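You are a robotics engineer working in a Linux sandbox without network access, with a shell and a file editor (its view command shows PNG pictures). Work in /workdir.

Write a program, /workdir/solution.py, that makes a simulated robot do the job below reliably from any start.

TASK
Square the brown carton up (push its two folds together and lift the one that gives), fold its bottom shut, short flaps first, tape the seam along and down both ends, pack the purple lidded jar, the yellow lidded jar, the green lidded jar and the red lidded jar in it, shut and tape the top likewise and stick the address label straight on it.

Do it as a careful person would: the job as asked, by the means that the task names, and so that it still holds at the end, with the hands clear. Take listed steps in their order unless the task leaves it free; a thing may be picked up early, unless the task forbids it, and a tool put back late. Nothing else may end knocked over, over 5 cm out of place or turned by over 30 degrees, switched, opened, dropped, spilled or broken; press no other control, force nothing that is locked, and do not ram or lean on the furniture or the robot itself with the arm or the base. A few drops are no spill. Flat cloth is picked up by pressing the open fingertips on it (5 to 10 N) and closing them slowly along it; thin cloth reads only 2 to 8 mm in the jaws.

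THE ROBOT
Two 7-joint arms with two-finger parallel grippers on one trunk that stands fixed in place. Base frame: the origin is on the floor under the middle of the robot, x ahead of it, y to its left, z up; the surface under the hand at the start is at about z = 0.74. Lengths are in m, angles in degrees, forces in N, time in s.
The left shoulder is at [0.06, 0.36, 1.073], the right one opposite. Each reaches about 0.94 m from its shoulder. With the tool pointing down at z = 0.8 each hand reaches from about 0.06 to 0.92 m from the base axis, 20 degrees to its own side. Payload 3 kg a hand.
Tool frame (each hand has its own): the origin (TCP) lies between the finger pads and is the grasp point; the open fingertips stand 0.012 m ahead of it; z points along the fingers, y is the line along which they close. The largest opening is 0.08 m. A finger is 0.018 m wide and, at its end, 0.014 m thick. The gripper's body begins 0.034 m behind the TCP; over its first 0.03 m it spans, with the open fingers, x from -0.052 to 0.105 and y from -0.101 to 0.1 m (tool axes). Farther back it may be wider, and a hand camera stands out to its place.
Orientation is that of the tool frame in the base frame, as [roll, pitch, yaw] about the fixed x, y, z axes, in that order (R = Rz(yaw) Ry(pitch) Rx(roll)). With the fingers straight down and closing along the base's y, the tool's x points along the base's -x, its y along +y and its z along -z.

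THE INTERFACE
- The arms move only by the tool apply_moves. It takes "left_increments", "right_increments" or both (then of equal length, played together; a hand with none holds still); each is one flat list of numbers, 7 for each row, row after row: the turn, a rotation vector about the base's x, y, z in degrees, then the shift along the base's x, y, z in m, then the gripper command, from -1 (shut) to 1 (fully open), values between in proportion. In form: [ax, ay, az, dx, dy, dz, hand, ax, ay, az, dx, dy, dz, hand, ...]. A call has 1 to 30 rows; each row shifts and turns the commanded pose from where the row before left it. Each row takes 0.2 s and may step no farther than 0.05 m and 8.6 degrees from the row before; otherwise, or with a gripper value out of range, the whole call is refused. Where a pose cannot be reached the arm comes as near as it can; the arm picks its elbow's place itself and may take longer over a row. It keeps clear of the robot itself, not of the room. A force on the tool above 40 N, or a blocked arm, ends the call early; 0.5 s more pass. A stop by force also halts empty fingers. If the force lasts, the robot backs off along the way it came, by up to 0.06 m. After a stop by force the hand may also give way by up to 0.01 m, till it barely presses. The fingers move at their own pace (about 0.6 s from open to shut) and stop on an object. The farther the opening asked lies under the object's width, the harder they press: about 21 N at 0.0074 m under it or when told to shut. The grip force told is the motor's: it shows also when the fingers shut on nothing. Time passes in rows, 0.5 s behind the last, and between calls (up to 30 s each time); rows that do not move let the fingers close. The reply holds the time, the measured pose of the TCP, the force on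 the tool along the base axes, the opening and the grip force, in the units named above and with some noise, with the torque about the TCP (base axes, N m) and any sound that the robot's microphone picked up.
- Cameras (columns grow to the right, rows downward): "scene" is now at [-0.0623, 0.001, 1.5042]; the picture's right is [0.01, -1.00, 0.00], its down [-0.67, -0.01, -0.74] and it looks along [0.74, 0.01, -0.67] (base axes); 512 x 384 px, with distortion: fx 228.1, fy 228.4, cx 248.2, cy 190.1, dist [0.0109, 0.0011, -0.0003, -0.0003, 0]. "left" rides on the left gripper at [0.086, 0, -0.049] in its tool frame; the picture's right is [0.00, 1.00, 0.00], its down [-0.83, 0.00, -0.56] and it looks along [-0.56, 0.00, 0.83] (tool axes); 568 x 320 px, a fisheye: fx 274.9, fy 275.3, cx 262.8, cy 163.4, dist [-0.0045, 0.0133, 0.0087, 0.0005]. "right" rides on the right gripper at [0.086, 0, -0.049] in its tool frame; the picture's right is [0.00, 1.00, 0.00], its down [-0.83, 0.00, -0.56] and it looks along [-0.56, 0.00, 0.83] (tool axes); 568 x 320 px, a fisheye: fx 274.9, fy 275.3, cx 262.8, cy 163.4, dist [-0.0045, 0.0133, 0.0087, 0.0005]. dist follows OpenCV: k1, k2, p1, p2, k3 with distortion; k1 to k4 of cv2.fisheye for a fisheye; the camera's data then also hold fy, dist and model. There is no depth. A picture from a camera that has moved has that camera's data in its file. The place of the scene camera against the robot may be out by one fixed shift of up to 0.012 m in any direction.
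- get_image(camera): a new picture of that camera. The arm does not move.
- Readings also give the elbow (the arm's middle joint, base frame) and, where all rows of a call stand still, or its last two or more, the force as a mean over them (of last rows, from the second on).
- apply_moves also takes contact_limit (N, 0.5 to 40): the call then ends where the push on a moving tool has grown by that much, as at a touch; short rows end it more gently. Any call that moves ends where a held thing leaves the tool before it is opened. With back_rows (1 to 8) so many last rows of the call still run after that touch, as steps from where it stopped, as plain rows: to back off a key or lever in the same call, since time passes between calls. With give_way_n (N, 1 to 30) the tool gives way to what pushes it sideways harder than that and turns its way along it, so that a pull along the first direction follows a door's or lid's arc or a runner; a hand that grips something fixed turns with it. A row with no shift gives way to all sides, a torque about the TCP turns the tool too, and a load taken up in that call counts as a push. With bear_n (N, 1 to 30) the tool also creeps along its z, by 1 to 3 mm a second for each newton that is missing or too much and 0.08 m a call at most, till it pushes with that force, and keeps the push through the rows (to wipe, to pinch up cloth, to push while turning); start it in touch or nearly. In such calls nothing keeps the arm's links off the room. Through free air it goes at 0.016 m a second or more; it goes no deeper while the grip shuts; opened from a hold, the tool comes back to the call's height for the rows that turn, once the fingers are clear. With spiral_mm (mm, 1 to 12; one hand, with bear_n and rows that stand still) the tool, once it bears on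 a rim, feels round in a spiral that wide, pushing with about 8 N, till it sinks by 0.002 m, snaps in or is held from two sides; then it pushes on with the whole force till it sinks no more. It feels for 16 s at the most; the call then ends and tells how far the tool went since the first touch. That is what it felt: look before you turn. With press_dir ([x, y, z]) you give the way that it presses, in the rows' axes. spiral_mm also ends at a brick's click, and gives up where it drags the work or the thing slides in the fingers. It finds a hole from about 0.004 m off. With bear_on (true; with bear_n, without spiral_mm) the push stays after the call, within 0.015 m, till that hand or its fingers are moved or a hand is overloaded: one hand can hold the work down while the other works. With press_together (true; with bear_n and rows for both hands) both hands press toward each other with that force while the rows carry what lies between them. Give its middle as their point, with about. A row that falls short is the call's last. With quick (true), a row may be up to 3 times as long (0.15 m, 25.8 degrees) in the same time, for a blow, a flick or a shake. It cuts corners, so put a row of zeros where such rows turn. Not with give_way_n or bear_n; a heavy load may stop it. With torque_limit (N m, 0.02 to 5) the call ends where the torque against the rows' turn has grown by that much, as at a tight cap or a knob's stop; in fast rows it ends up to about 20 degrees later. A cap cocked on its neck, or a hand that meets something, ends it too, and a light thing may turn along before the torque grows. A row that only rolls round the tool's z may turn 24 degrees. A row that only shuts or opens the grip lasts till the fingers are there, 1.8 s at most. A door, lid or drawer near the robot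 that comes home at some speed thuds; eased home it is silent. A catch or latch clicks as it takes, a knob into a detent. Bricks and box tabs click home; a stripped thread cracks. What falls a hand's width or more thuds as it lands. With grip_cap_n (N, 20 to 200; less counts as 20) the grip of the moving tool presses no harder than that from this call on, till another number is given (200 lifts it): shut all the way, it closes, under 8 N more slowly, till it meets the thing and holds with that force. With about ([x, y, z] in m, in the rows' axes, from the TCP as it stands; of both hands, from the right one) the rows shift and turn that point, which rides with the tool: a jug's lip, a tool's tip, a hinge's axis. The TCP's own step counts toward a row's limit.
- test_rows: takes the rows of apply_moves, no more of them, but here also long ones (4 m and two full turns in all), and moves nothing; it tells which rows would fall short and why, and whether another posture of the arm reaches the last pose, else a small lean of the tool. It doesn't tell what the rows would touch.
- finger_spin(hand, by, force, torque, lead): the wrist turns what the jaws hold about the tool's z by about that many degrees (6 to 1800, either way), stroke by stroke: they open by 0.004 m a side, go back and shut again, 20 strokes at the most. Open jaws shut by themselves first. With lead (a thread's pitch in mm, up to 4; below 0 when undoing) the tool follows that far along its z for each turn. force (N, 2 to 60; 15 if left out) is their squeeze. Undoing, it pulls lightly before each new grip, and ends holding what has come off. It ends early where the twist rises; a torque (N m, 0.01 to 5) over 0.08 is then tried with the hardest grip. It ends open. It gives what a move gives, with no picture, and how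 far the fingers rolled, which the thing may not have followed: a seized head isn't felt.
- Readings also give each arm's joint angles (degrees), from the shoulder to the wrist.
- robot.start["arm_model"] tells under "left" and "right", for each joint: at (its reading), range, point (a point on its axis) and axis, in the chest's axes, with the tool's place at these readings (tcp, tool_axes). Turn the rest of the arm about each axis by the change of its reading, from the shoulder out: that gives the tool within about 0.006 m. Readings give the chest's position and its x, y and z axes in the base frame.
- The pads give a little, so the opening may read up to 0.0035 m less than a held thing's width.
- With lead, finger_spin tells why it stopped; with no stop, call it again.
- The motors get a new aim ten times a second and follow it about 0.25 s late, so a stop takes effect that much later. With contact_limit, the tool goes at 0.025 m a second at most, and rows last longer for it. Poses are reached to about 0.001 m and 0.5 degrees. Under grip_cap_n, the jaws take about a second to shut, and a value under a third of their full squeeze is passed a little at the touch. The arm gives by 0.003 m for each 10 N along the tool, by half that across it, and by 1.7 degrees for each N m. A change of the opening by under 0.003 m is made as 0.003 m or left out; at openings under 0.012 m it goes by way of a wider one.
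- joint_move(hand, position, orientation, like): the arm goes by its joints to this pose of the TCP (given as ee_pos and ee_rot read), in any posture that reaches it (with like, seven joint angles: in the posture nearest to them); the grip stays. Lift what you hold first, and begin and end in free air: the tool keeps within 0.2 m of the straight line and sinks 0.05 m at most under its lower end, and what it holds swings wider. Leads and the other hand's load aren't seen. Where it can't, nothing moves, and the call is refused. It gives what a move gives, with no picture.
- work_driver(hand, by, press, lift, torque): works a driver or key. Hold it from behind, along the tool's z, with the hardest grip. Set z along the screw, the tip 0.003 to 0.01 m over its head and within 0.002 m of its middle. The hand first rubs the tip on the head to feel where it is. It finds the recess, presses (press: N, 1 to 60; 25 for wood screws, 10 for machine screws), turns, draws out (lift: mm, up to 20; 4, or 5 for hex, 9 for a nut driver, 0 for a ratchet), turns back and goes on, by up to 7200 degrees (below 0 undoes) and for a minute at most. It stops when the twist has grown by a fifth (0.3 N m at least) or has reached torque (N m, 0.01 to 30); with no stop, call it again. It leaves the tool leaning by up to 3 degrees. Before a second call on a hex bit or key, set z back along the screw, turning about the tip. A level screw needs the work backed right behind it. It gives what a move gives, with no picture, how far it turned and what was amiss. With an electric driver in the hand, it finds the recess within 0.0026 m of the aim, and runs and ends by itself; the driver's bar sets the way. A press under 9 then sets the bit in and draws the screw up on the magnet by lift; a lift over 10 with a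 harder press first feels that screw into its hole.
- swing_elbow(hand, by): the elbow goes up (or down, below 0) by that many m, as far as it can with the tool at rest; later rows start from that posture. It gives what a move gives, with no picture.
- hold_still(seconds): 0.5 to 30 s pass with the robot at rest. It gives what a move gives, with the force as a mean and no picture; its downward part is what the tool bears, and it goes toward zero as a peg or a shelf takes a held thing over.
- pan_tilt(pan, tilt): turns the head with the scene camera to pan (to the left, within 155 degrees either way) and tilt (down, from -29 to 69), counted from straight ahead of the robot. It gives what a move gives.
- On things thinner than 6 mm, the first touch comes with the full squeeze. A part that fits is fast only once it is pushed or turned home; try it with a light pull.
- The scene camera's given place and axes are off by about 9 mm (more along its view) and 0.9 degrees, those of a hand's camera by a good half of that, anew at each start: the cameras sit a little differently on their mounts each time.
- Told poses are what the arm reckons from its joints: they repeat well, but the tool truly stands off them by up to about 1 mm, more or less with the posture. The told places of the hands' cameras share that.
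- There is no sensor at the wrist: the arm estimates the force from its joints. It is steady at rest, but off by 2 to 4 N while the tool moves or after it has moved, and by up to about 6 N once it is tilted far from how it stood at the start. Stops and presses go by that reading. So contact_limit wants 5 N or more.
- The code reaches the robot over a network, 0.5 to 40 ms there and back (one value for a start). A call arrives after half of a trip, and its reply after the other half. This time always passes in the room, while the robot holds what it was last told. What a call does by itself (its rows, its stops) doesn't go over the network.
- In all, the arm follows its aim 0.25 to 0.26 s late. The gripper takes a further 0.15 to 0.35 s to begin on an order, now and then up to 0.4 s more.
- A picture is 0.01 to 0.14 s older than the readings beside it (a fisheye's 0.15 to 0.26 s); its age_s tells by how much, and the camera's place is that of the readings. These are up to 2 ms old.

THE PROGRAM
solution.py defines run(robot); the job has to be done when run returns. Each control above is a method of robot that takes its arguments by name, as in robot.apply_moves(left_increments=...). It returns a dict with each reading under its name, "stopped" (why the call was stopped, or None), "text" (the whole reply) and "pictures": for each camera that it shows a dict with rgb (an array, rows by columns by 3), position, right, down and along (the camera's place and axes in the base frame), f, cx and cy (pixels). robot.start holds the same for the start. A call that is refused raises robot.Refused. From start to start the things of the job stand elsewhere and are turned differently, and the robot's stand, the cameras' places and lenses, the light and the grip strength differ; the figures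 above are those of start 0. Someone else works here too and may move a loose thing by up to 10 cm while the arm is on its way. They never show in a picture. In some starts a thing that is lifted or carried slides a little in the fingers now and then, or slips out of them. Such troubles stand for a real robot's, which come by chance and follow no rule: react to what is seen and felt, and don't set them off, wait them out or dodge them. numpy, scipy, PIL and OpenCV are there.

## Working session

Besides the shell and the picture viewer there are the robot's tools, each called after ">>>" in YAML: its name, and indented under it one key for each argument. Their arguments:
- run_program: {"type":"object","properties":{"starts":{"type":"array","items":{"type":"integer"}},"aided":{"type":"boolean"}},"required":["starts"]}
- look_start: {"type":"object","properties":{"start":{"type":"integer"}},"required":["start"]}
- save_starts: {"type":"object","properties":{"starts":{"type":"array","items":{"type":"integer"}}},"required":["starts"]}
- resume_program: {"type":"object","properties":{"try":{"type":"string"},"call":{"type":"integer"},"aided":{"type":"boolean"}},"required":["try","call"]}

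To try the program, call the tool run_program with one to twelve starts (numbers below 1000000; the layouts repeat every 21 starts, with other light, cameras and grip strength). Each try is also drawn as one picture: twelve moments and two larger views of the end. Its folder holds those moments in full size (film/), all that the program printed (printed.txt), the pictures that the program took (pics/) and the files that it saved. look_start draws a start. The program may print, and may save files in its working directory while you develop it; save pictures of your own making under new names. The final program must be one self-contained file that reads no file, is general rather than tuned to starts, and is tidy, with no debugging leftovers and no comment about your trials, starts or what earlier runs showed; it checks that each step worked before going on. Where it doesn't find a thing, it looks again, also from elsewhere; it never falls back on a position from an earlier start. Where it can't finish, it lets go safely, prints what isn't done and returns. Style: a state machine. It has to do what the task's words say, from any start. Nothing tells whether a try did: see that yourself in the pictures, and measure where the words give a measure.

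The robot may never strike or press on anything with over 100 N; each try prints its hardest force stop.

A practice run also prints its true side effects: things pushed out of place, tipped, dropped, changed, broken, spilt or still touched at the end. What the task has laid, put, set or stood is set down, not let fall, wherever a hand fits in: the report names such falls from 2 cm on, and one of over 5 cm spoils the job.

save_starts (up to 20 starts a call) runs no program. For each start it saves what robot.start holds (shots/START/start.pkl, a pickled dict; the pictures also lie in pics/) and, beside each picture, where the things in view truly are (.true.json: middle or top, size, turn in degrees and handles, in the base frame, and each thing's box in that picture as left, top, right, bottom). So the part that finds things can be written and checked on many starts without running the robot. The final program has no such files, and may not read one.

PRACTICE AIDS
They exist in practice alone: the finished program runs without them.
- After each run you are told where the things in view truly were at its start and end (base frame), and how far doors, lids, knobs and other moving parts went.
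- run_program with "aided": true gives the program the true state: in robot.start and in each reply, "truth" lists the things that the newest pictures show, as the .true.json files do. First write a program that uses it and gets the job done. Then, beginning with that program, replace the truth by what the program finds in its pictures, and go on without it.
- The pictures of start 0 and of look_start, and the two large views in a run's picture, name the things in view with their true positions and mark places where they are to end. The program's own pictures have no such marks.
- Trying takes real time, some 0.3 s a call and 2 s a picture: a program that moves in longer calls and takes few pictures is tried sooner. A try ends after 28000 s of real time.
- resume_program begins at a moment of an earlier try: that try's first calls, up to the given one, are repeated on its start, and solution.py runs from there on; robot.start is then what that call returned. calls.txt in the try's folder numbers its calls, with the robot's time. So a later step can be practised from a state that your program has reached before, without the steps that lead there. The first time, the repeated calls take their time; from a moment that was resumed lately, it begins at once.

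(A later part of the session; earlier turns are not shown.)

>>> run_program:
  starts: [108,109,110,111,112,113,114,115,116,117,118,119]

```text
start 108: the program ran to its end; ended at 919 s after 501 calls; force stops 0; side effects: none; picture: runs/100_start108/film.png
truly, at the start (base frame, m): purple lidded jar middle [0.748, 0.287, 0.782], turned -85.0 degrees; brown carton inside top [0.678, 0.004, 0.813], turned -103.0 degrees; yellow lidded jar middle [0.768, 0.199, 0.782], turned -67.0 degrees; green lidded jar middle [0.832, 0.306, 0.782], turned -72.0 degrees; red lidded jar middle [0.852, 0.218, 0.782], turned -89.0 degrees; address label middle [0.848, -0.295, 0.815], turned -93.0 degrees; brown carton back bottom flap middle [0.606, -0.123, 0.751], turned to 0.0 degrees (shut 90.0, open 0.0); brown carton back wall middle [0.69, -0.142, 0.751], turned to 178.0 degrees (shut 90.0, open 0.0); brown carton front bottom flap middle [0.637, 0.014, 0.742], turned to 0.0 degrees (shut 90.0, open 0.0); brown carton left bottom flap middle [0.647, 0.037, 0.748], turned to 0.0 degrees (shut 90.0, open 0.0); parcel board middle [0.8, 0.253, 0.745], turned -77.0 degrees; brown carton left wall middle [0.727, 0.018, 0.748], turned to 2.0 degrees (shut 90.0, open 0.0); brown carton back top flap middle [0.774, -0.162, 0.751], turned to 0.0 degrees (shut 90.0, open 0.0); brown carton front top flap middle [0.806, -0.026, 0.742], turned to 0.0 degrees (shut 90.0, open 0.0); brown carton left top flap middle [0.807, 0.0, 0.748], turned to 0.0 degrees (shut 90.0, open 0.0)
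truly, at the end (base frame, m): brown carton middle [0.633, -0.106, 0.792], turned 172.0 degrees; address label middle [0.636, -0.063, 0.845], turned -98.0 degrees; brown carton front top flap middle [0.638, -0.07, 0.843], turned to 90.3 degrees (shut 90.0, open 0.0); brown carton right top flap middle [0.58, -0.024, 0.839], turned to 89.9 degrees (shut 90.0, open 0.0); brown carton right wall middle [0.544, -0.02, 0.792], turned to 87.5 degrees (shut 90.0, open 0.0); brown carton left top flap middle [0.701, -0.045, 0.839], turned to 89.9 degrees (shut 90.0, open 0.0); brown carton back top flap middle [0.643, 0.002, 0.843], turned to 90.2 degrees (shut 90.0, open 0.0); brown carton back wall middle [0.648, 0.037, 0.792], turned to 92.5 degrees (shut 90.0, open 0.0); red tape gun middle [0.75, -0.426, 0.769], turned 10.0 degrees; brown carton left wall middle [0.736, -0.048, 0.792], turned to 87.5 degrees (shut 90.0, open 0.0); parcel board middle [0.8, 0.253, 0.745], turned -77.0 degrees
truly, parts that move: brown carton back bottom flap turns from 90 (shut) to 0 (open) degrees: 0 at the start, -88.3 to 90.4 on the way, 90 at the end; brown carton back wall turns from 90 (shut) to 0 (open) degrees: 178 at the start, 47 to 178 on the way, 92.5 at the end; brown carton front bottom flap turns from 90 (shut) to 0 (open) degrees: 0 at the start, -89.1 to 90.3 on the way, 90 at the end; brown carton left bottom flap turns from 90 (shut) to 0 (open) degrees: 0 at the start, 0 to 103.1 on the way, 89.7 at the end; brown carton left wall turns from 90 (shut) to 0 (open) degrees: 2 at the start, 2 to 89.2 on the way, 87.5 at the end; brown carton back top flap turns from 90 (shut) to 0 (open) degrees: 0 at the start, -118.5 to 90.5 on the way, 90.2 at the end; brown carton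 front top flap turns from 90 (shut) to 0 (open) degrees: 0 at the start, -119.3 to 90.3 on the way, 90.3 at the end; brown carton left top flap turns from 90 (shut) to 0 (open) degrees: 0 at the start, -101.8 to 101.5 on the way, 89.9 at the end

start 109: the program ran to its end; ended at 911 s after 499 calls; force stops 0; side effects: none; picture: runs/100_start109/film.png
truly, at the start (base frame, m): brown carton middle [0.711, 0.034, 0.742], turned -99.0 degrees; purple lidded jar middle [0.756, 0.294, 0.782], turned -98.0 degrees; brown carton inside top [0.667, 0.041, 0.813], turned -99.0 degrees; yellow lidded jar middle [0.756, 0.204, 0.782], turned -80.0 degrees; green lidded jar middle [0.842, 0.293, 0.782], turned -85.0 degrees; red lidded jar middle [0.842, 0.203, 0.782], turned -102.0 degrees; address label middle [0.828, -0.273, 0.815], turned -88.0 degrees; brown carton back bottom flap middle [0.604, -0.091, 0.751], turned to 0.0 degrees (shut 90.0, open 0.0); brown carton back wall middle [0.69, -0.104, 0.751], turned to 178.0 degrees (shut 90.0, open 0.0); brown carton front bottom flap middle [0.626, 0.047, 0.742], turned to 0.0 degrees (shut 90.0, open 0.0); brown carton back top flap middle [0.775, -0.118, 0.751], turned to 0.0 degrees (shut 90.0, open 0.0); brown carton left bottom flap middle [0.634, 0.071, 0.748], turned to 0.0 degrees (shut 90.0, open 0.0); brown carton left wall middle [0.715, 0.059, 0.748], turned to 2.0 degrees (shut 90.0, open 0.0); brown carton front top flap middle [0.797, 0.02, 0.742], turned to 0.0 degrees (shut 90.0, open 0.0); brown carton left top flap middle [0.797, 0.046, 0.748], turned to 0.0 degrees (shut 90.0, open 0.0); label feeder middle [0.854, -0.272, 0.777], turned -88.0 degrees
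truly, at the end (base frame, m): brown carton middle [0.634, -0.11, 0.792], turned 171.0 degrees; address label middle [0.636, -0.067, 0.845], turned -99.0 degrees; brown carton front top flap middle [0.639, -0.075, 0.843], turned to 90.3 degrees (shut 90.0, open 0.0); brown carton right top flap middle [0.582, -0.028, 0.839], turned to 89.9 degrees (shut 90.0, open 0.0); brown carton right wall middle [0.546, -0.024, 0.792], turned to 87.5 degrees (shut 90.0, open 0.0); brown carton left top flap middle [0.702, -0.049, 0.839], turned to 89.9 degrees (shut 90.0, open 0.0); brown carton back top flap middle [0.644, -0.003, 0.843], turned to 90.2 degrees (shut 90.0, open 0.0); brown carton back wall middle [0.65, 0.033, 0.792], turned to 92.5 degrees (shut 90.0, open 0.0); red tape gun middle [0.753, -0.452, 0.769], turned 11.0 degrees; brown carton left wall middle [0.738, -0.053, 0.792], turned to 87.5 degrees (shut 90.0, open 0.0); parcel board middle [0.799, 0.249, 0.745], turned -90.0 degrees
truly, parts that move: brown carton back bottom flap turns from 90 (shut) to 0 (open) degrees: 0 at the start, -88.5 to 90.5 on the way, 90 at the end; brown carton back wall turns from 90 (shut) to 0 (open) degrees: 178 at the start, 46.7 to 178 on the way, 92.5 at the end; brown carton front bottom flap turns from 90 (shut) to 0 (open) degrees: 0 at the start, -88.2 to 90.3 on the way, 90 at the end; brown carton back top flap turns from 90 (shut) to 0 (open) degrees: 0 at the start, -118 to 90.5 on the way, 90.2 at the end; brown carton left bottom flap turns from 90 (shut) to 0 (open) degrees: 0 at the start, 0 to 105.1 on the way, 89.7 at the end; brown carton left wall turns from 90 (shut) to 0 (open) degrees: 2 at the start, 2 to 89.6 on the way, 87.5 at the end; brown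 carton front top flap turns from 90 (shut) to 0 (open) degrees: 0 at the start, -118 to 90.3 on the way, 90.3 at the end; brown carton left top flap turns from 90 (shut) to 0 (open) degrees: 0 at the start, -101.6 to 99.9 on the way, 89.9 at the end

start 110: the program ran to its end; ended at 909 s after 501 calls; force stops 0; side effects: none; picture: runs/100_start110/film.png
truly, at the start (base frame, m): brown carton middle [0.723, 0.013, 0.742], turned -83.0 degrees; purple lidded jar middle [0.765, 0.3, 0.782], turned -103.0 degrees; brown carton inside top [0.679, 0.008, 0.813], turned -83.0 degrees; yellow lidded jar middle [0.757, 0.21, 0.782], turned -85.0 degrees; green lidded jar middle [0.851, 0.292, 0.782], turned -90.0 degrees; red lidded jar middle [0.842, 0.202, 0.782], turned -107.0 degrees; address label middle [0.834, -0.285, 0.815], turned -82.0 degrees; brown carton back bottom flap middle [0.655, -0.136, 0.751], turned to 0.0 degrees (shut 90.0, open 0.0); brown carton back wall middle [0.74, -0.126, 0.751], turned to 178.0 degrees (shut 90.0, open 0.0); brown carton back top flap middle [0.826, -0.115, 0.751], turned to 0.0 degrees (shut 90.0, open 0.0); brown carton front bottom flap middle [0.638, 0.003, 0.742], turned to 0.0 degrees (shut 90.0, open 0.0); brown carton left bottom flap middle [0.639, 0.028, 0.748], turned to 0.0 degrees (shut 90.0, open 0.0); label feeder middle [0.859, -0.282, 0.777], turned -82.0 degrees; brown carton left wall middle [0.72, 0.038, 0.748], turned to 2.0 degrees (shut 90.0, open 0.0); red tape gun middle [0.745, -0.425, 0.769], turned 10.0 degrees; brown carton front top flap middle [0.809, 0.024, 0.742], turned to 0.0 degrees (shut 90.0, open 0.0)
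truly, at the end (base frame, m): brown carton middle [0.63, -0.108, 0.792], turned 171.0 degrees; address label middle [0.635, -0.065, 0.845], turned -98.0 degrees; brown carton front top flap middle [0.635, -0.073, 0.843], turned to 90.3 degrees (shut 90.0, open 0.0); brown carton right top flap middle [0.578, -0.026, 0.839], turned to 89.9 degrees (shut 90.0, open 0.0); brown carton right wall middle [0.542, -0.022, 0.792], turned to 87.5 degrees (shut 90.0, open 0.0); brown carton left top flap middle [0.698, -0.047, 0.839], turned to 89.9 degrees (shut 90.0, open 0.0); brown carton back top flap middle [0.641, 0.0, 0.843], turned to 90.2 degrees (shut 90.0, open 0.0); brown carton back wall middle [0.646, 0.035, 0.792], turned to 92.5 degrees (shut 90.0, open 0.0); red tape gun middle [0.749, -0.428, 0.769], turned 9.0 degrees; brown carton left wall middle [0.734, -0.051, 0.792], turned to 87.5 degrees (shut 90.0, open 0.0); parcel board middle [0.804, 0.251, 0.745], turned -95.0 degrees
truly, parts that move: brown carton back bottom flap turns from 90 (shut) to 0 (open) degrees: 0 at the start, -88.9 to 90.3 on the way, 90 at the end; brown carton back wall turns from 90 (shut) to 0 (open) degrees: 178 at the start, 47.2 to 178 on the way, 92.5 at the end; brown carton back top flap turns from 90 (shut) to 0 (open) degrees: 0 at the start, -118.8 to 90.5 on the way, 90.2 at the end; brown carton front bottom flap turns from 90 (shut) to 0 (open) degrees: 0 at the start, -89.7 to 90.3 on the way, 90 at the end; brown carton left bottom flap turns from 90 (shut) to 0 (open) degrees: 0 at the start, 0 to 103.9 on the way, 89.7 at the end; brown carton left wall turns from 90 (shut) to 0 (open) degrees: 2 at the start, 2 to 89.1 on the way, 87.5 at the end; brown carton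 front top flap turns from 90 (shut) to 0 (open) degrees: 0 at the start, -118.5 to 90.3 on the way, 90.3 at the end; brown carton right bottom flap turns from 90 (shut) to 0 (open) degrees: -0 at the start, -0 to 102.7 on the way, 89.7 at the end

start 111: the program ran to its end; ended at 927 s after 505 calls; force stops 0; side effects: none; picture: runs/100_start111/film.png
truly, at the start (base frame, m): brown carton middle [0.711, 0.029, 0.742], turned -89.0 degrees; purple lidded jar middle [0.779, 0.29, 0.782], turned -101.0 degrees; brown carton inside top [0.667, 0.028, 0.813], turned -89.0 degrees; yellow lidded jar middle [0.775, 0.2, 0.782], turned -83.0 degrees; green lidded jar middle [0.865, 0.286, 0.782], turned -88.0 degrees; red lidded jar middle [0.861, 0.196, 0.782], turned -105.0 degrees; address label middle [0.825, -0.29, 0.815], turned -83.0 degrees; brown carton back bottom flap middle [0.627, -0.112, 0.751], turned to 0.0 degrees (shut 90.0, open 0.0); brown carton right bottom flap middle [0.631, -0.137, 0.744], turned to -0.0 degrees (shut 90.0, open 0.0); brown carton back wall middle [0.713, -0.111, 0.751], turned to 178.0 degrees (shut 90.0, open 0.0); brown carton front bottom flap middle [0.625, 0.027, 0.742], turned to 0.0 degrees (shut 90.0, open 0.0); brown carton left bottom flap middle [0.629, 0.053, 0.748], turned to 0.0 degrees (shut 90.0, open 0.0); brown carton back top flap middle [0.8, -0.11, 0.751], turned to 0.0 degrees (shut 90.0, open 0.0); brown carton left wall middle [0.711, 0.054, 0.748], turned to 2.0 degrees (shut 90.0, open 0.0); label feeder middle [0.851, -0.287, 0.777], turned -83.0 degrees; brown carton front top flap middle [0.798, 0.03, 0.742], turned to 0.0 degrees (shut 90.0, open 0.0)
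truly, at the end (base frame, m): brown carton middle [0.634, -0.107, 0.792], turned 172.0 degrees; address label middle [0.636, -0.062, 0.845], turned -98.0 degrees; brown carton front top flap middle [0.639, -0.072, 0.843], turned to 90.3 degrees (shut 90.0, open 0.0); brown carton right top flap middle [0.581, -0.026, 0.839], turned to 89.9 degrees (shut 90.0, open 0.0); brown carton right wall middle [0.545, -0.022, 0.792], turned to 87.6 degrees (shut 90.0, open 0.0); brown carton left top flap middle [0.701, -0.046, 0.839], turned to 89.9 degrees (shut 90.0, open 0.0); brown carton back top flap middle [0.643, 0.0, 0.843], turned to 90.2 degrees (shut 90.0, open 0.0); brown carton back wall middle [0.648, 0.036, 0.792], turned to 92.4 degrees (shut 90.0, open 0.0); brown carton left wall middle [0.737, -0.049, 0.792], turned to 87.6 degrees (shut 90.0, open 0.0); red tape gun middle [0.771, -0.46, 0.769], turned 16.0 degrees; parcel board middle [0.82, 0.243, 0.745], turned -93.0 degrees; label feeder middle [0.851, -0.287, 0.777], turned -83.0 degrees
truly, parts that move: brown carton back bottom flap turns from 90 (shut) to 0 (open) degrees: 0 at the start, -88.8 to 90.5 on the way, 90 at the end; brown carton right bottom flap turns from 90 (shut) to 0 (open) degrees: -0 at the start, -0 to 101.4 on the way, 89.7 at the end; brown carton back wall turns from 90 (shut) to 0 (open) degrees: 178 at the start, 45.9 to 178 on the way, 92.4 at the end; brown carton front bottom flap turns from 90 (shut) to 0 (open) degrees: 0 at the start, -88.9 to 90.3 on the way, 90 at the end; brown carton left bottom flap turns from 90 (shut) to 0 (open) degrees: 0 at the start, 0 to 103 on the way, 89.7 at the end; brown carton back top flap turns from 90 (shut) to 0 (open) degrees: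 0 at the start, -118.4 to 90.5 on the way, 90.2 at the end; brown carton left wall turns from 90 (shut) to 0 (open) degrees: 2 at the start, 2 to 90.5 on the way, 87.6 at the end; brown carton front top flap turns from 90 (shut) to 0 (open) degrees: 0 at the start, -119.5 to 90.3 on the way, 90.3 at the end

start 112: the program ran to its end; ended at 937 s after 503 calls; force stops 0; side effects: none; picture: runs/100_start112/film.png
truly, at the start (base frame, m): brown carton middle [0.74, 0.024, 0.742], turned -95.0 degrees; purple lidded jar middle [0.762, 0.287, 0.782], turned -100.0 degrees; brown carton inside top [0.695, 0.027, 0.813], turned -95.0 degrees; yellow lidded jar middle [0.759, 0.197, 0.782], turned -82.0 degrees; green lidded jar middle [0.848, 0.283, 0.782], turned -87.0 degrees; red lidded jar middle [0.845, 0.194, 0.782], turned -104.0 degrees; address label middle [0.83, -0.277, 0.815], turned -90.0 degrees; brown carton back bottom flap middle [0.642, -0.109, 0.751], turned to 0.0 degrees (shut 90.0, open 0.0); brown carton right bottom flap middle [0.644, -0.134, 0.744], turned to -0.0 degrees (shut 90.0, open 0.0); brown carton back wall middle [0.729, -0.116, 0.751], turned to 178.0 degrees (shut 90.0, open 0.0); brown carton front bottom flap middle [0.654, 0.031, 0.742], turned to 0.0 degrees (shut 90.0, open 0.0); brown carton left bottom flap middle [0.66, 0.055, 0.748], turned to 0.0 degrees (shut 90.0, open 0.0); brown carton left wall middle [0.742, 0.049, 0.748], turned to 2.0 degrees (shut 90.0, open 0.0); brown carton back top flap middle [0.815, -0.123, 0.751], turned to 0.0 degrees (shut 90.0, open 0.0)
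truly, at the end (base frame, m): brown carton middle [0.629, -0.109, 0.792], turned 171.0 degrees; address label middle [0.631, -0.066, 0.845], turned -98.0 degrees; brown carton front top flap middle [0.635, -0.074, 0.843], turned to 90.3 degrees (shut 90.0, open 0.0); brown carton right top flap middle [0.577, -0.027, 0.839], turned to 89.9 degrees (shut 90.0, open 0.0); brown carton right wall middle [0.542, -0.022, 0.792], turned to 87.4 degrees (shut 90.0, open 0.0); brown carton left top flap middle [0.698, -0.049, 0.839], turned to 89.9 degrees (shut 90.0, open 0.0); brown carton back top flap middle [0.64, -0.001, 0.843], turned to 90.2 degrees (shut 90.0, open 0.0); brown carton back wall middle [0.645, 0.034, 0.792], turned to 92.6 degrees (shut 90.0, open 0.0); red tape gun middle [0.747, -0.461, 0.769], turned 3.0 degrees; brown carton left wall middle [0.733, -0.053, 0.792], turned to 87.4 degrees (shut 90.0, open 0.0); parcel board middle [0.804, 0.24, 0.745], turned -92.0 degrees
truly, parts that move: brown carton back bottom flap turns from 90 (shut) to 0 (open) degrees: 0 at the start, -88.9 to 90.5 on the way, 90 at the end; brown carton right bottom flap turns from 90 (shut) to 0 (open) degrees: -0 at the start, -0 to 99.3 on the way, 89.7 at the end; brown carton back wall turns from 90 (shut) to 0 (open) degrees: 178 at the start, 47.3 to 178 on the way, 92.6 at the end; brown carton front bottom flap turns from 90 (shut) to 0 (open) degrees: 0 at the start, -88.4 to 90.3 on the way, 90 at the end; brown carton left bottom flap turns from 90 (shut) to 0 (open) degrees: 0 at the start, 0 to 105.6 on the way, 89.7 at the end; brown carton left wall turns from 90 (shut) to 0 (open) degrees: 2 at the start, 2 to 89.4 on the way, 87.4 at the end; brown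 carton back top flap turns from 90 (shut) to 0 (open) degrees: 0 at the start, -118.8 to 90.5 on the way, 90.2 at the end; brown carton right wall turns from 90 (shut) to 0 (open) degrees: 2 at the start, 2 to 132.7 on the way, 87.4 at the end

start 113: the program ran to its end; ended at 907 s after 504 calls; force stops 0; side effects: none; picture: runs/100_start113/film.png
truly, at the start (base frame, m): brown carton middle [0.711, 0.019, 0.742], turned -85.0 degrees; purple lidded jar middle [0.76, 0.311, 0.782], turned -96.0 degrees; brown carton inside top [0.666, 0.015, 0.813], turned -85.0 degrees; yellow lidded jar middle [0.764, 0.221, 0.782], turned -78.0 degrees; green lidded jar middle [0.846, 0.314, 0.782], turned -83.0 degrees; red lidded jar middle [0.85, 0.224, 0.782], turned -100.0 degrees; address label middle [0.836, -0.275, 0.815], turned -99.0 degrees; brown carton back bottom flap middle [0.636, -0.127, 0.751], turned to 0.0 degrees (shut 90.0, open 0.0); brown carton back wall middle [0.722, -0.121, 0.751], turned to 178.0 degrees (shut 90.0, open 0.0); brown carton front bottom flap middle [0.625, 0.012, 0.742], turned to 0.0 degrees (shut 90.0, open 0.0); brown carton left bottom flap middle [0.627, 0.037, 0.748], turned to 0.0 degrees (shut 90.0, open 0.0); brown carton left wall middle [0.709, 0.044, 0.748], turned to 2.0 degrees (shut 90.0, open 0.0); brown carton back top flap middle [0.808, -0.114, 0.751], turned to 0.0 degrees (shut 90.0, open 0.0); label feeder middle [0.861, -0.279, 0.777], turned -99.0 degrees; brown carton front top flap middle [0.797, 0.026, 0.742], turned to 0.0 degrees (shut 90.0, open 0.0); brown carton left top flap middle [0.791, 0.05, 0.748], turned to 0.0 degrees (shut 90.0, open 0.0)
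truly, at the end (base frame, m): brown carton middle [0.631, -0.107, 0.792], turned 172.0 degrees; address label middle [0.633, -0.063, 0.845], turned -98.0 degrees; brown carton front top flap middle [0.636, -0.072, 0.843], turned to 90.3 degrees (shut 90.0, open 0.0); brown carton right top flap middle [0.578, -0.025, 0.839], turned to 89.9 degrees (shut 90.0, open 0.0); brown carton right wall middle [0.543, -0.021, 0.792], turned to 87.7 degrees (shut 90.0, open 0.0); brown carton left top flap middle [0.699, -0.046, 0.839], turned to 89.9 degrees (shut 90.0, open 0.0); brown carton back top flap middle [0.641, 0.001, 0.843], turned to 90.2 degrees (shut 90.0, open 0.0); brown carton back wall middle [0.646, 0.036, 0.792], turned to 92.3 degrees (shut 90.0, open 0.0); red tape gun middle [0.766, -0.447, 0.769], turned 14.0 degrees; brown carton left wall middle [0.734, -0.05, 0.792], turned to 87.7 degrees (shut 90.0, open 0.0); parcel board middle [0.805, 0.267, 0.745], turned -88.0 degrees
truly, parts that move: brown carton back bottom flap turns from 90 (shut) to 0 (open) degrees: 0 at the start, -88.8 to 90.6 on the way, 90 at the end; brown carton back wall turns from 90 (shut) to 0 (open) degrees: 178 at the start, 46.5 to 178 on the way, 92.3 at the end; brown carton front bottom flap turns from 90 (shut) to 0 (open) degrees: 0 at the start, -88.6 to 90.3 on the way, 90 at the end; brown carton left bottom flap turns from 90 (shut) to 0 (open) degrees: 0 at the start, 0 to 104.7 on the way, 89.7 at the end; brown carton left wall turns from 90 (shut) to 0 (open) degrees: 2 at the start, 2 to 89.6 on the way, 87.7 at the end; brown carton back top flap turns from 90 (shut) to 0 (open) degrees: 0 at the start, -118.1 to 90.6 on the way, 90.2 at the end; brown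 carton front top flap turns from 90 (shut) to 0 (open) degrees: 0 at the start, -119.4 to 90.3 on the way, 90.3 at the end; brown carton left top flap turns from 90 (shut) to 0 (open) degrees: 0 at the start, -102.9 to 103.4 on the way, 89.9 at the end

start 114: the program ran to its end; ended at 1091 s after 579 calls; force stops 0; side effects: none; picture: runs/100_start114/film.png
truly, at the start (base frame, m): brown carton middle [0.727, 0.029, 0.742], turned -88.0 degrees; purple lidded jar middle [0.76, 0.312, 0.782], turned -96.0 degrees; brown carton inside top [0.683, 0.028, 0.813], turned -88.0 degrees; yellow lidded jar middle [0.763, 0.222, 0.782], turned -78.0 degrees; green lidded jar middle [0.846, 0.315, 0.782], turned -83.0 degrees; red lidded jar middle [0.849, 0.225, 0.782], turned -100.0 degrees; address label middle [0.818, -0.289, 0.815], turned -99.0 degrees; brown carton back bottom flap middle [0.646, -0.114, 0.751], turned to 0.0 degrees (shut 90.0, open 0.0); brown carton back wall middle [0.732, -0.111, 0.751], turned to 178.0 degrees (shut 90.0, open 0.0); brown carton front bottom flap middle [0.641, 0.026, 0.742], turned to 0.0 degrees (shut 90.0, open 0.0); brown carton left bottom flap middle [0.644, 0.051, 0.748], turned to 0.0 degrees (shut 90.0, open 0.0); parcel board middle [0.804, 0.269, 0.745], turned -88.0 degrees; brown carton back top flap middle [0.819, -0.108, 0.751], turned to 0.0 degrees (shut 90.0, open 0.0); brown carton left wall middle [0.726, 0.054, 0.748], turned to 2.0 degrees (shut 90.0, open 0.0); label feeder middle [0.844, -0.293, 0.777], turned -99.0 degrees; red tape gun middle [0.745, -0.425, 0.769], turned 10.0 degrees
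truly, at the end (base frame, m): brown carton middle [0.638, -0.108, 0.792], turned 171.0 degrees; address label middle [0.641, -0.064, 0.845], turned -99.0 degrees; brown carton front top flap middle [0.643, -0.073, 0.843], turned to 90.3 degrees (shut 90.0, open 0.0); brown carton right top flap middle [0.585, -0.026, 0.839], turned to 89.9 degrees (shut 90.0, open 0.0); brown carton right wall middle [0.55, -0.022, 0.792], turned to 87.5 degrees (shut 90.0, open 0.0); brown carton left top flap middle [0.706, -0.047, 0.839], turned to 89.9 degrees (shut 90.0, open 0.0); brown carton back top flap middle [0.648, 0.0, 0.843], turned to 90.2 degrees (shut 90.0, open 0.0); brown carton back wall middle [0.653, 0.035, 0.792], turned to 92.5 degrees (shut 90.0, open 0.0); red tape gun middle [0.748, -0.427, 0.769], turned 9.0 degrees; parcel board middle [0.804, 0.269, 0.745], turned -88.0 degrees; brown carton left wall middle [0.741, -0.051, 0.792], turned to 87.5 degrees (shut 90.0, open 0.0); label feeder middle [0.844, -0.293, 0.777], turned -99.0 degrees
truly, parts that move: brown carton back bottom flap turns from 90 (shut) to 0 (open) degrees: 0 at the start, -88.8 to 90.5 on the way, 90 at the end; brown carton back wall turns from 90 (shut) to 0 (open) degrees: 178 at the start, 47.8 to 178 on the way, 92.5 at the end; brown carton front bottom flap turns from 90 (shut) to 0 (open) degrees: 0 at the start, -88.7 to 90.3 on the way, 90 at the end; brown carton left bottom flap turns from 90 (shut) to 0 (open) degrees: 0 at the start, 0 to 103.5 on the way, 89.7 at the end; brown carton back top flap turns from 90 (shut) to 0 (open) degrees: 0 at the start, -117.1 to 90.5 on the way, 90.2 at the end; brown carton left wall turns from 90 (shut) to 0 (open) degrees: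 2 at the start, 2 to 89 on the way, 87.5 at the end; brown carton right bottom flap turns from 90 (shut) to 0 (open) degrees: -0 at the start, -0 to 101.5 on the way, 89.7 at the end; brown carton left top flap turns from 90 (shut) to 0 (open) degrees: 0 at the start, -101.7 to 100 on the way, 89.9 at the end
Setback in carry_gun: the tape gun has slid in the fingers

start 115: the program ran to its end; ended at 914 s after 502 calls; force stops 0; side effects: none; picture: runs/100_start115/film.png
truly, at the start (base frame, m): brown carton middle [0.712, 0.002, 0.742], turned -111.0 degrees; purple lidded jar middle [0.772, 0.286, 0.782], turned -100.0 degrees; brown carton inside top [0.67, 0.018, 0.813], turned -111.0 degrees; yellow lidded jar middle [0.769, 0.196, 0.782], turned -82.0 degrees; green lidded jar middle [0.858, 0.283, 0.782], turned -87.0 degrees; red lidded jar middle [0.855, 0.193, 0.782], turned -104.0 degrees; address label middle [0.852, -0.276, 0.815], turned -87.0 degrees; brown carton back wall middle [0.662, -0.128, 0.751], turned to 178.0 degrees (shut 90.0, open 0.0); brown carton back bottom flap middle [0.581, -0.098, 0.751], turned to 0.0 degrees (shut 90.0, open 0.0); brown carton back top flap middle [0.743, -0.159, 0.751], turned to 0.0 degrees (shut 90.0, open 0.0); brown carton front bottom flap middle [0.631, 0.033, 0.742], turned to 0.0 degrees (shut 90.0, open 0.0); brown carton left wall middle [0.721, 0.026, 0.748], turned to 2.0 degrees (shut 90.0, open 0.0); brown carton left bottom flap middle [0.644, 0.055, 0.748], turned to 0.0 degrees (shut 90.0, open 0.0); brown carton front top flap middle [0.792, -0.029, 0.742], turned to 0.0 degrees (shut 90.0, open 0.0); brown carton left top flap middle [0.798, -0.004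, 0.748], turned to 0.0 degrees (shut 90.0, open 0.0); label feeder middle [0.878, -0.274, 0.777], turned -87.0 degrees
truly, at the end (base frame, m): brown carton middle [0.629, -0.107, 0.792], turned 171.0 degrees; address label middle [0.633, -0.065, 0.845], turned -98.0 degrees; brown carton front top flap middle [0.634, -0.072, 0.843], turned to 90.3 degrees (shut 90.0, open 0.0); brown carton right top flap middle [0.577, -0.025, 0.839], turned to 89.9 degrees (shut 90.0, open 0.0); brown carton right wall middle [0.541, -0.021, 0.792], turned to 87.4 degrees (shut 90.0, open 0.0); brown carton left top flap middle [0.697, -0.047, 0.839], turned to 89.9 degrees (shut 90.0, open 0.0); brown carton back top flap middle [0.639, 0.0, 0.843], turned to 90.2 degrees (shut 90.0, open 0.0); brown carton back wall middle [0.645, 0.035, 0.792], turned to 92.6 degrees (shut 90.0, open 0.0); red tape gun middle [0.752, -0.451, 0.769], turned 19.0 degrees; brown carton left wall middle [0.733, -0.05, 0.792], turned to 87.4 degrees (shut 90.0, open 0.0); parcel board middle [0.813, 0.24, 0.745], turned -92.0 degrees
truly, parts that move: brown carton back wall turns from 90 (shut) to 0 (open) degrees: 178 at the start, 46.8 to 178 on the way, 92.6 at the end; brown carton back bottom flap turns from 90 (shut) to 0 (open) degrees: 0 at the start, -89.2 to 90.5 on the way, 90 at the end; brown carton back top flap turns from 90 (shut) to 0 (open) degrees: 0 at the start, -118.3 to 90.5 on the way, 90.2 at the end; brown carton front bottom flap turns from 90 (shut) to 0 (open) degrees: 0 at the start, -88.8 to 90.3 on the way, 90 at the end; brown carton left wall turns from 90 (shut) to 0 (open) degrees: 2 at the start, 2 to 89.2 on the way, 87.4 at the end; brown carton left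 bottom flap turns from 90 (shut) to 0 (open) degrees: 0 at the start, 0 to 104.4 on the way, 89.7 at the end; brown carton front top flap turns from 90 (shut) to 0 (open) degrees: 0 at the start, -118.4 to 90.3 on the way, 90.3 at the end; brown carton left top flap turns from 90 (shut) to 0 (open) degrees: 0 at the start, -102.5 to 100.4 on the way, 89.9 at the end

start 116: the program ran to its end; ended at 904 s after 501 calls; force stops 0; side effects: none; picture: runs/100_start116/film.png
truly, at the start (base frame, m): brown carton middle [0.742, 0.018, 0.742], turned -88.0 degrees; purple lidded jar middle [0.761, 0.285, 0.782], turned -100.0 degrees; brown carton inside top [0.697, 0.016, 0.813], turned -88.0 degrees; yellow lidded jar middle [0.757, 0.195, 0.782], turned -82.0 degrees; green lidded jar middle [0.846, 0.282, 0.782], turned -87.0 degrees; red lidded jar middle [0.843, 0.192, 0.782], turned -104.0 degrees; address label middle [0.822, -0.276, 0.815], turned -92.0 degrees; brown carton back bottom flap middle [0.661, -0.125, 0.751], turned to 0.0 degrees (shut 90.0, open 0.0); brown carton back wall middle [0.747, -0.122, 0.751], turned to 178.0 degrees (shut 90.0, open 0.0); brown carton front bottom flap middle [0.655, 0.014, 0.742], turned to 0.0 degrees (shut 90.0, open 0.0); brown carton left bottom flap middle [0.658, 0.04, 0.748], turned to 0.0 degrees (shut 90.0, open 0.0); brown carton left wall middle [0.741, 0.043, 0.748], turned to 2.0 degrees (shut 90.0, open 0.0); brown carton back top flap middle [0.834, -0.118, 0.751], turned to 0.0 degrees (shut 90.0, open 0.0); label feeder middle [0.848, -0.277, 0.777], turned -92.0 degrees; brown carton front top flap middle [0.828, 0.022, 0.742], turned to 0.0 degrees (shut 90.0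, open 0.0); brown carton left top flap middle [0.823, 0.047, 0.748], turned to 0.0 degrees (shut 90.0, open 0.0)
truly, at the end (base frame, m): brown carton middle [0.634, -0.107, 0.792], turned 172.0 degrees; address label middle [0.638, -0.062, 0.845], turned -98.0 degrees; brown carton front top flap middle [0.639, -0.072, 0.843], turned to 90.3 degrees (shut 90.0, open 0.0); brown carton right top flap middle [0.581, -0.026, 0.839], turned to 89.9 degrees (shut 90.0, open 0.0); brown carton right wall middle [0.546, -0.022, 0.792], turned to 88.0 degrees (shut 90.0, open 0.0); brown carton left top flap middle [0.702, -0.046, 0.839], turned to 89.9 degrees (shut 90.0, open 0.0); brown carton back top flap middle [0.645, 0.0, 0.843], turned to 90.2 degrees (shut 90.0, open 0.0); brown carton back wall middle [0.65, 0.036, 0.792], turned to 92.0 degrees (shut 90.0, open 0.0); red tape gun middle [0.759, -0.464, 0.769], turned 2.0 degrees; brown carton left wall middle [0.738, -0.05, 0.792], turned to 88.0 degrees (shut 90.0, open 0.0); parcel board middle [0.802, 0.238, 0.745], turned -92.0 degrees; label feeder middle [0.848, -0.277, 0.777], turned -92.0 degrees
truly, parts that move: brown carton back bottom flap turns from 90 (shut) to 0 (open) degrees: 0 at the start, -89.2 to 90.6 on the way, 90 at the end; brown carton back wall turns from 90 (shut) to 0 (open) degrees: 178 at the start, 46.2 to 178 on the way, 92 at the end; brown carton front bottom flap turns from 90 (shut) to 0 (open) degrees: 0 at the start, -89.2 to 90.3 on the way, 90 at the end; brown carton left bottom flap turns from 90 (shut) to 0 (open) degrees: 0 at the start, 0 to 105.3 on the way, 89.7 at the end; brown carton left wall turns from 90 (shut) to 0 (open) degrees: 2 at the start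, 2 to 90.1 on the way, 88 at the end; brown carton back top flap turns from 90 (shut) to 0 (open) degrees: 0 at the start, -118.9 to 90.6 on the way, 90.2 at the end; brown carton front top flap turns from 90 (shut) to 0 (open) degrees: 0 at the start, -118.9 to 90.3 on the way, 90.3 at the end; brown carton left top flap turns from 90 (shut) to 0 (open) degrees: 0 at the start, -100.9 to 100.9 on the way, 89.9 at the end

start 117: the program ran to its end; ended at 923 s after 502 calls; force stops 0; side effects: none; picture: runs/100_start117/film.png
truly, at the start (base frame, m): brown carton middle [0.736, 0.008, 0.742], turned -91.0 degrees; purple lidded jar middle [0.78, 0.314, 0.782], turned -116.0 degrees; brown carton inside top [0.691, 0.008, 0.813], turned -91.0 degrees; yellow lidded jar middle [0.752, 0.229, 0.782], turned -98.0 degrees; green lidded jar middle [0.862, 0.288, 0.782], turned -103.0 degrees; red lidded jar middle [0.834, 0.202, 0.782], turned -120.0 degrees; address label middle [0.84, -0.289, 0.815], turned -95.0 degrees; brown carton back bottom flap middle [0.646, -0.131, 0.751], turned to 0.0 degrees (shut 90.0, open 0.0); brown carton right bottom flap middle [0.65, -0.156, 0.744], turned to -0.0 degrees (shut 90.0, open 0.0); brown carton back wall middle [0.733, -0.132, 0.751], turned to 178.0 degrees (shut 90.0, open 0.0); brown carton front bottom flap middle [0.649, 0.009, 0.742], turned to 0.0 degrees (shut 90.0, open 0.0); brown carton back top flap middle [0.819, -0.134, 0.751], turned to 0.0 degrees (shut 90.0, open 0.0); brown carton left bottom flap middle [0.654, 0.034, 0.748], turned to 0.0 degrees (shut 90.0, open 0.0); brown carton left wall middle [0.736, 0.033, 0.748], turned to 2.0 degrees (shut 90.0, open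 0.0); brown carton front top flap middle [0.822, 0.006, 0.742], turned to 0.0 degrees (shut 90.0, open 0.0); brown carton left top flap middle [0.818, 0.031, 0.748], turned to 0.0 degrees (shut 90.0, open 0.0)
truly, at the end (base frame, m): brown carton middle [0.634, -0.106, 0.792], turned 171.0 degrees; address label middle [0.637, -0.062, 0.845], turned -98.0 degrees; brown carton front top flap middle [0.64, -0.071, 0.843], turned to 90.3 degrees (shut 90.0, open 0.0); brown carton right top flap middle [0.582, -0.024, 0.839], turned to 89.9 degrees (shut 90.0, open 0.0); brown carton right wall middle [0.547, -0.02, 0.792], turned to 87.6 degrees (shut 90.0, open 0.0); brown carton left top flap middle [0.703, -0.045, 0.839], turned to 89.9 degrees (shut 90.0, open 0.0); brown carton back top flap middle [0.645, 0.001, 0.843], turned to 90.2 degrees (shut 90.0, open 0.0); brown carton back wall middle [0.65, 0.037, 0.792], turned to 92.4 degrees (shut 90.0, open 0.0); red tape gun middle [0.749, -0.425, 0.769], turned 10.0 degrees; brown carton left wall middle [0.738, -0.049, 0.792], turned to 87.6 degrees (shut 90.0, open 0.0); parcel board middle [0.807, 0.258, 0.745], turned -108.0 degrees
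truly, parts that move: brown carton back bottom flap turns from 90 (shut) to 0 (open) degrees: 0 at the start, -88.2 to 90.4 on the way, 90 at the end; brown carton right bottom flap turns from 90 (shut) to 0 (open) degrees: -0 at the start, -0 to 100.3 on the way, 89.7 at the end; brown carton back wall turns from 90 (shut) to 0 (open) degrees: 178 at the start, 47.2 to 178 on the way, 92.4 at the end; brown carton front bottom flap turns from 90 (shut) to 0 (open) degrees: 0 at the start, -88.3 to 90.3 on the way, 90 at the end; brown carton back top flap turns from 90 (shut) to 0 (open) degrees: 0 at the start, -117.9 to 90.5 on the way, 90.2 at the end; brown carton left bottom flap turns from 90 (shut) to 0 (open) degrees: 0 at the start, 0 to 102.3 on the way, 89.7 at the end; brown carton left wall turns from 90 (shut) to 0 (open) degrees: 2 at the start, 2 to 88.8 on the way, 87.6 at the end; brown carton front top flap turns from 90 (shut) to 0 (open) degrees: 0 at the start, -117.4 to 90.3 on the way, 90.3 at the end

start 118: the program ran to its end; ended at 920 s after 503 calls; force stops 0; side effects: none; picture: runs/100_start118/film.png
truly, at the start (base frame, m): brown carton middle [0.724, 0.005, 0.742], turned -101.0 degrees; purple lidded jar middle [0.766, 0.316, 0.782], turned -115.0 degrees; brown carton inside top [0.68, 0.014, 0.813], turned -101.0 degrees; yellow lidded jar middle [0.739, 0.23, 0.782], turned -97.0 degrees; green lidded jar middle [0.848, 0.29, 0.782], turned -102.0 degrees; red lidded jar middle [0.821, 0.204, 0.782], turned -119.0 degrees; address label middle [0.834, -0.292, 0.815], turned -90.0 degrees; brown carton back bottom flap middle [0.613, -0.116, 0.751], turned to 0.0 degrees (shut 90.0, open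 0.0); brown carton right bottom flap middle [0.612, -0.141, 0.744], turned to -0.0 degrees (shut 90.0, open 0.0); brown carton back wall middle [0.698, -0.132, 0.751], turned to 178.0 degrees (shut 90.0, open 0.0); brown carton back top flap middle [0.782, -0.148, 0.751], turned to 0.0 degrees (shut 90.0, open 0.0); brown carton front bottom flap middle [0.639, 0.022, 0.742], turned to 0.0 degrees (shut 90.0, open 0.0); brown carton left bottom flap middle [0.648, 0.045, 0.748], turned to 0.0 degrees (shut 90.0, open 0.0); brown carton left wall middle [0.729, 0.03, 0.748], turned to 2.0 degrees (shut 90.0, open 0.0); parcel board middle [0.793, 0.26, 0.745], turned -107.0 degrees; label feeder middle [0.86, -0.292, 0.777], turned -90.0 degrees
truly, at the end (base frame, m): brown carton middle [0.634, -0.108, 0.792], turned 172.0 degrees; address label middle [0.637, -0.064, 0.845], turned -98.0 degrees; brown carton front top flap middle [0.639, -0.073, 0.843], turned to 90.3 degrees (shut 90.0, open 0.0); brown carton right top flap middle [0.581, -0.027, 0.839], turned to 89.9 degrees (shut 90.0, open 0.0); brown carton right wall middle [0.546, -0.023, 0.792], turned to 87.5 degrees (shut 90.0, open 0.0); brown carton left top flap middle [0.702, -0.047, 0.839], turned to 89.9 degrees (shut 90.0, open 0.0); brown carton back top flap middle [0.644, -0.001, 0.843], turned to 90.2 degrees (shut 90.0, open 0.0); brown carton back wall middle [0.649, 0.035, 0.792], turned to 92.5 degrees (shut 90.0, open 0.0); red tape gun middle [0.752, -0.42, 0.769], turned 10.0 degrees; parcel board middle [0.793, 0.26, 0.745], turned -107.0 degrees; brown carton left wall middle [0.737, -0.051, 0.792], turned to 87.5 degrees (shut 90.0, open 0.0)
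truly, parts that move: brown carton back bottom flap turns from 90 (shut) to 0 (open) degrees: 0 at the start, -88.6 to 90.3 on the way, 90 at the end; brown carton right bottom flap turns from 90 (shut) to 0 (open) degrees: -0 at the start, -0 to 100.4 on the way, 89.7 at the end; brown carton back wall turns from 90 (shut) to 0 (open) degrees: 178 at the start, 46.6 to 178 on the way, 92.5 at the end; brown carton back top flap turns from 90 (shut) to 0 (open) degrees: 0 at the start, -118.5 to 90.5 on the way, 90.2 at the end; brown carton front bottom flap turns from 90 (shut) to 0 (open) degrees: 0 at the start, -88.1 to 90.3 on the way, 90 at the end; brown carton left bottom flap turns from 90 (shut) to 0 (open) degrees: 0 at the start, 0 to 104.3 on the way, 89.7 at the end; brown carton left wall turns from 90 (shut) to 0 (open) degrees: 2 at the start, 2 to 89.6 on the way, 87.5 at the end; brown carton right wall turns from 90 (shut) to 0 (open) degrees: 2 at the start, 2 to 133.4 on the way, 87.5 at the end

start 119: the program ran to its end; ended at 941 s after 504 calls; force stops 0; side effects: none; picture: runs/100_start119/film.png
truly, at the start (base frame, m): brown carton middle [0.728, 0.019, 0.742], turned -101.0 degrees; purple lidded jar middle [0.762, 0.29, 0.782], turned -98.0 degrees; brown carton inside top [0.684, 0.028, 0.813], turned -101.0 degrees; yellow lidded jar middle [0.762, 0.2, 0.782], turned -80.0 degrees; green lidded jar middle [0.848, 0.29, 0.782], turned -85.0 degrees; red lidded jar middle [0.848, 0.2, 0.782], turned -102.0 degrees; address label middle [0.85, -0.278, 0.815], turned -96.0 degrees; brown carton right bottom flap middle [0.614, -0.127, 0.744], turned to -0.0 degrees (shut 90.0, open 0.0); brown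 carton back bottom flap middle [0.615, -0.101, 0.751], turned to 0.0 degrees (shut 90.0, open 0.0); brown carton back wall middle [0.7, -0.118, 0.751], turned to 178.0 degrees (shut 90.0, open 0.0); brown carton back top flap middle [0.784, -0.136, 0.751], turned to 0.0 degrees (shut 90.0, open 0.0); brown carton front bottom flap middle [0.643, 0.036, 0.742], turned to 0.0 degrees (shut 90.0, open 0.0); brown carton left bottom flap middle [0.652, 0.06, 0.748], turned to 0.0 degrees (shut 90.0, open 0.0); label feeder middle [0.876, -0.281, 0.777], turned -96.0 degrees; brown carton left wall middle [0.733, 0.043, 0.748], turned to 2.0 degrees (shut 90.0, open 0.0); brown carton front top flap middle [0.812, 0.001, 0.742], turned to 0.0 degrees (shut 90.0, open 0.0)
truly, at the end (base frame, m): brown carton middle [0.633, -0.11, 0.792], turned 171.0 degrees; address label middle [0.636, -0.066, 0.845], turned -99.0 degrees; brown carton front top flap middle [0.638, -0.074, 0.843], turned to 90.3 degrees (shut 90.0, open 0.0); brown carton right top flap middle [0.581, -0.027, 0.839], turned to 89.9 degrees (shut 90.0, open 0.0); brown carton right wall middle [0.545, -0.023, 0.792], turned to 87.5 degrees (shut 90.0, open 0.0); brown carton left top flap middle [0.701, -0.049, 0.839], turned to 89.9 degrees (shut 90.0, open 0.0); brown carton back top flap middle [0.644, -0.002, 0.843], turned to 90.2 degrees (shut 90.0, open 0.0); brown carton back wall middle [0.649, 0.033, 0.792], turned to 92.5 degrees (shut 90.0, open 0.0); brown carton left wall middle [0.737, -0.053, 0.792], turned to 87.5 degrees (shut 90.0, open 0.0); red tape gun middle [0.766, -0.444, 0.769], turned -6.0 degrees; parcel board middle [0.805, 0.245, 0.745], turned -90.0 degrees
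truly, parts that move: brown carton right bottom flap turns from 90 (shut) to 0 (open) degrees: -0 at the start, -0 to 100.8 on the way, 89.7 at the end; brown carton back bottom flap turns from 90 (shut) to 0 (open) degrees: 0 at the start, -88.6 to 90.6 on the way, 90 at the end; brown carton back wall turns from 90 (shut) to 0 (open) degrees: 178 at the start, 46.4 to 178 on the way, 92.5 at the end; brown carton back top flap turns from 90 (shut) to 0 (open) degrees: 0 at the start, -118.6 to 90.6 on the way, 90.2 at the end; brown carton front bottom flap turns from 90 (shut) to 0 (open) degrees: 0 at the start, -89.2 to 90.3 on the way, 90 at the end; brown carton left bottom flap turns from 90 (shut) to 0 (open) degrees: 0 at the start, 0 to 105 on the way, 89.7 at the end; brown carton left wall turns from 90 (shut) to 0 (open) degrees: 2 at the start, 2 to 133.6 on the way, 87.5 at the end; brown carton front top flap turns from 90 (shut) to 0 (open) degrees: 0 at the start, -119.7 to 90.3 on the way, 90.3 at the end
```

```bash
cd /workdir; cmp solution.py tmp/final_100.py && echo same; cat tools/proof.py; for s in 108 109 110 111 112 113 114 115 116 117 118 119; do echo "-- $s: $(cat runs/100_start$s/printed.txt | tr '\n' '|')"; done; python3 tools/proof.py 100 108 109 110 111 112 113 && cp tmp/a.png tmp/p100a.png; python3 tools/proof.py 100 114 115 116 117 118 119 && cp tmp/a.png tmp/p100b.png
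```

```text
same
#!/usr/bin/env python3
"""proof.py RUN s1 s2 ... : per start, bottom tape near/far, jars, top tape near/far, label (for runs without setbacks)"""
import sys,glob,json,cv2,numpy as np
run=int(sys.argv[1]); rows=[]
def crop(f,pt,r=0.135,size=200):
    j=json.load(open(f[:-3]+'json')); im=cv2.imread(f)
    A=np.column_stack([j['right'],j['down'],j['along']]); e=np.array(j['position'])
    z=np.array(pt)-e; d=np.linalg.norm(z); z/=d
    x=np.cross(z,[0,0,1.]); x/=np.linalg.norm(x); y=np.cross(z,x)
    g=np.linspace(-r/d,r/d,size); R=(z+g[None,:,None]*x+g[:,None,None]*y)@A
    a=np.hypot(R[...,0],R[...,1]); t=np.arctan2(a,R[...,2]); s=t*np.polyval([*j['dist'][::-1],1],t*t)/a
    return cv2.remap(im,(R[...,0]*s*j['f']+j['cx']).astype('f4'),(R[...,1]*s*j['fy']+j['cy']).astype('f4'),cv2.INTER_LINEAR)
for s in sys.argv[2:]:
    fs=sorted(glob.glob(f'/workdir/runs/{run:03d}_start{s}/pics/*.png'),key=lambda f:int(f.split('/')[-1].split('_')[0]))
    P=[json.load(open(f[:-3]+'json')) for f in fs]
    # the pair of pictures from over both ends of the seam
    ends=[i for i in range(3,len(fs)-1) if 'left' in fs[i] and 'right' in fs[i+1] and P[i]['along'][0]>0.4 and P[i+1]['along'][0]<-0.3 and abs(P[i]['position'][1])<0.1]
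    jar=[i for i in range(len(fs)) if 'left' in fs[i] and 'left' in fs[i-1] and P[i]['position'][1]>0.12 and P[i]['position'][2]<0.96 and i>ends[0]][-1]
    lo,hi=ends[0],ends[-1]
    ims=[crop(fs[lo],(.60,-.03,.89),.11),crop(fs[lo+1],(.70,-.04,.89),.11),crop(fs[jar+1],(.64,-.035,.81),.12),crop(fs[hi],(.59,-.03,.825),.11),crop(fs[hi+1],(.69,-.04,.825),.11),crop(fs[-1],(.637,-.04,.84),.125)]
    row=np.hstack(ims); cv2.putText(row,s,(3,16),0,0.6,(0,255,255),2); rows.append(row)
cv2.imwrite('/workdir/tmp/a.png',np.vstack(rows))
-- 108: 
-- 109: 
-- 110: 
-- 111: 
-- 112: 
-- 113: 
-- 114: Setback in carry_gun: the tape gun has slid in the fingers|
-- 115: 
-- 116: 
-- 117: 
-- 118: 
-- 119: 
```

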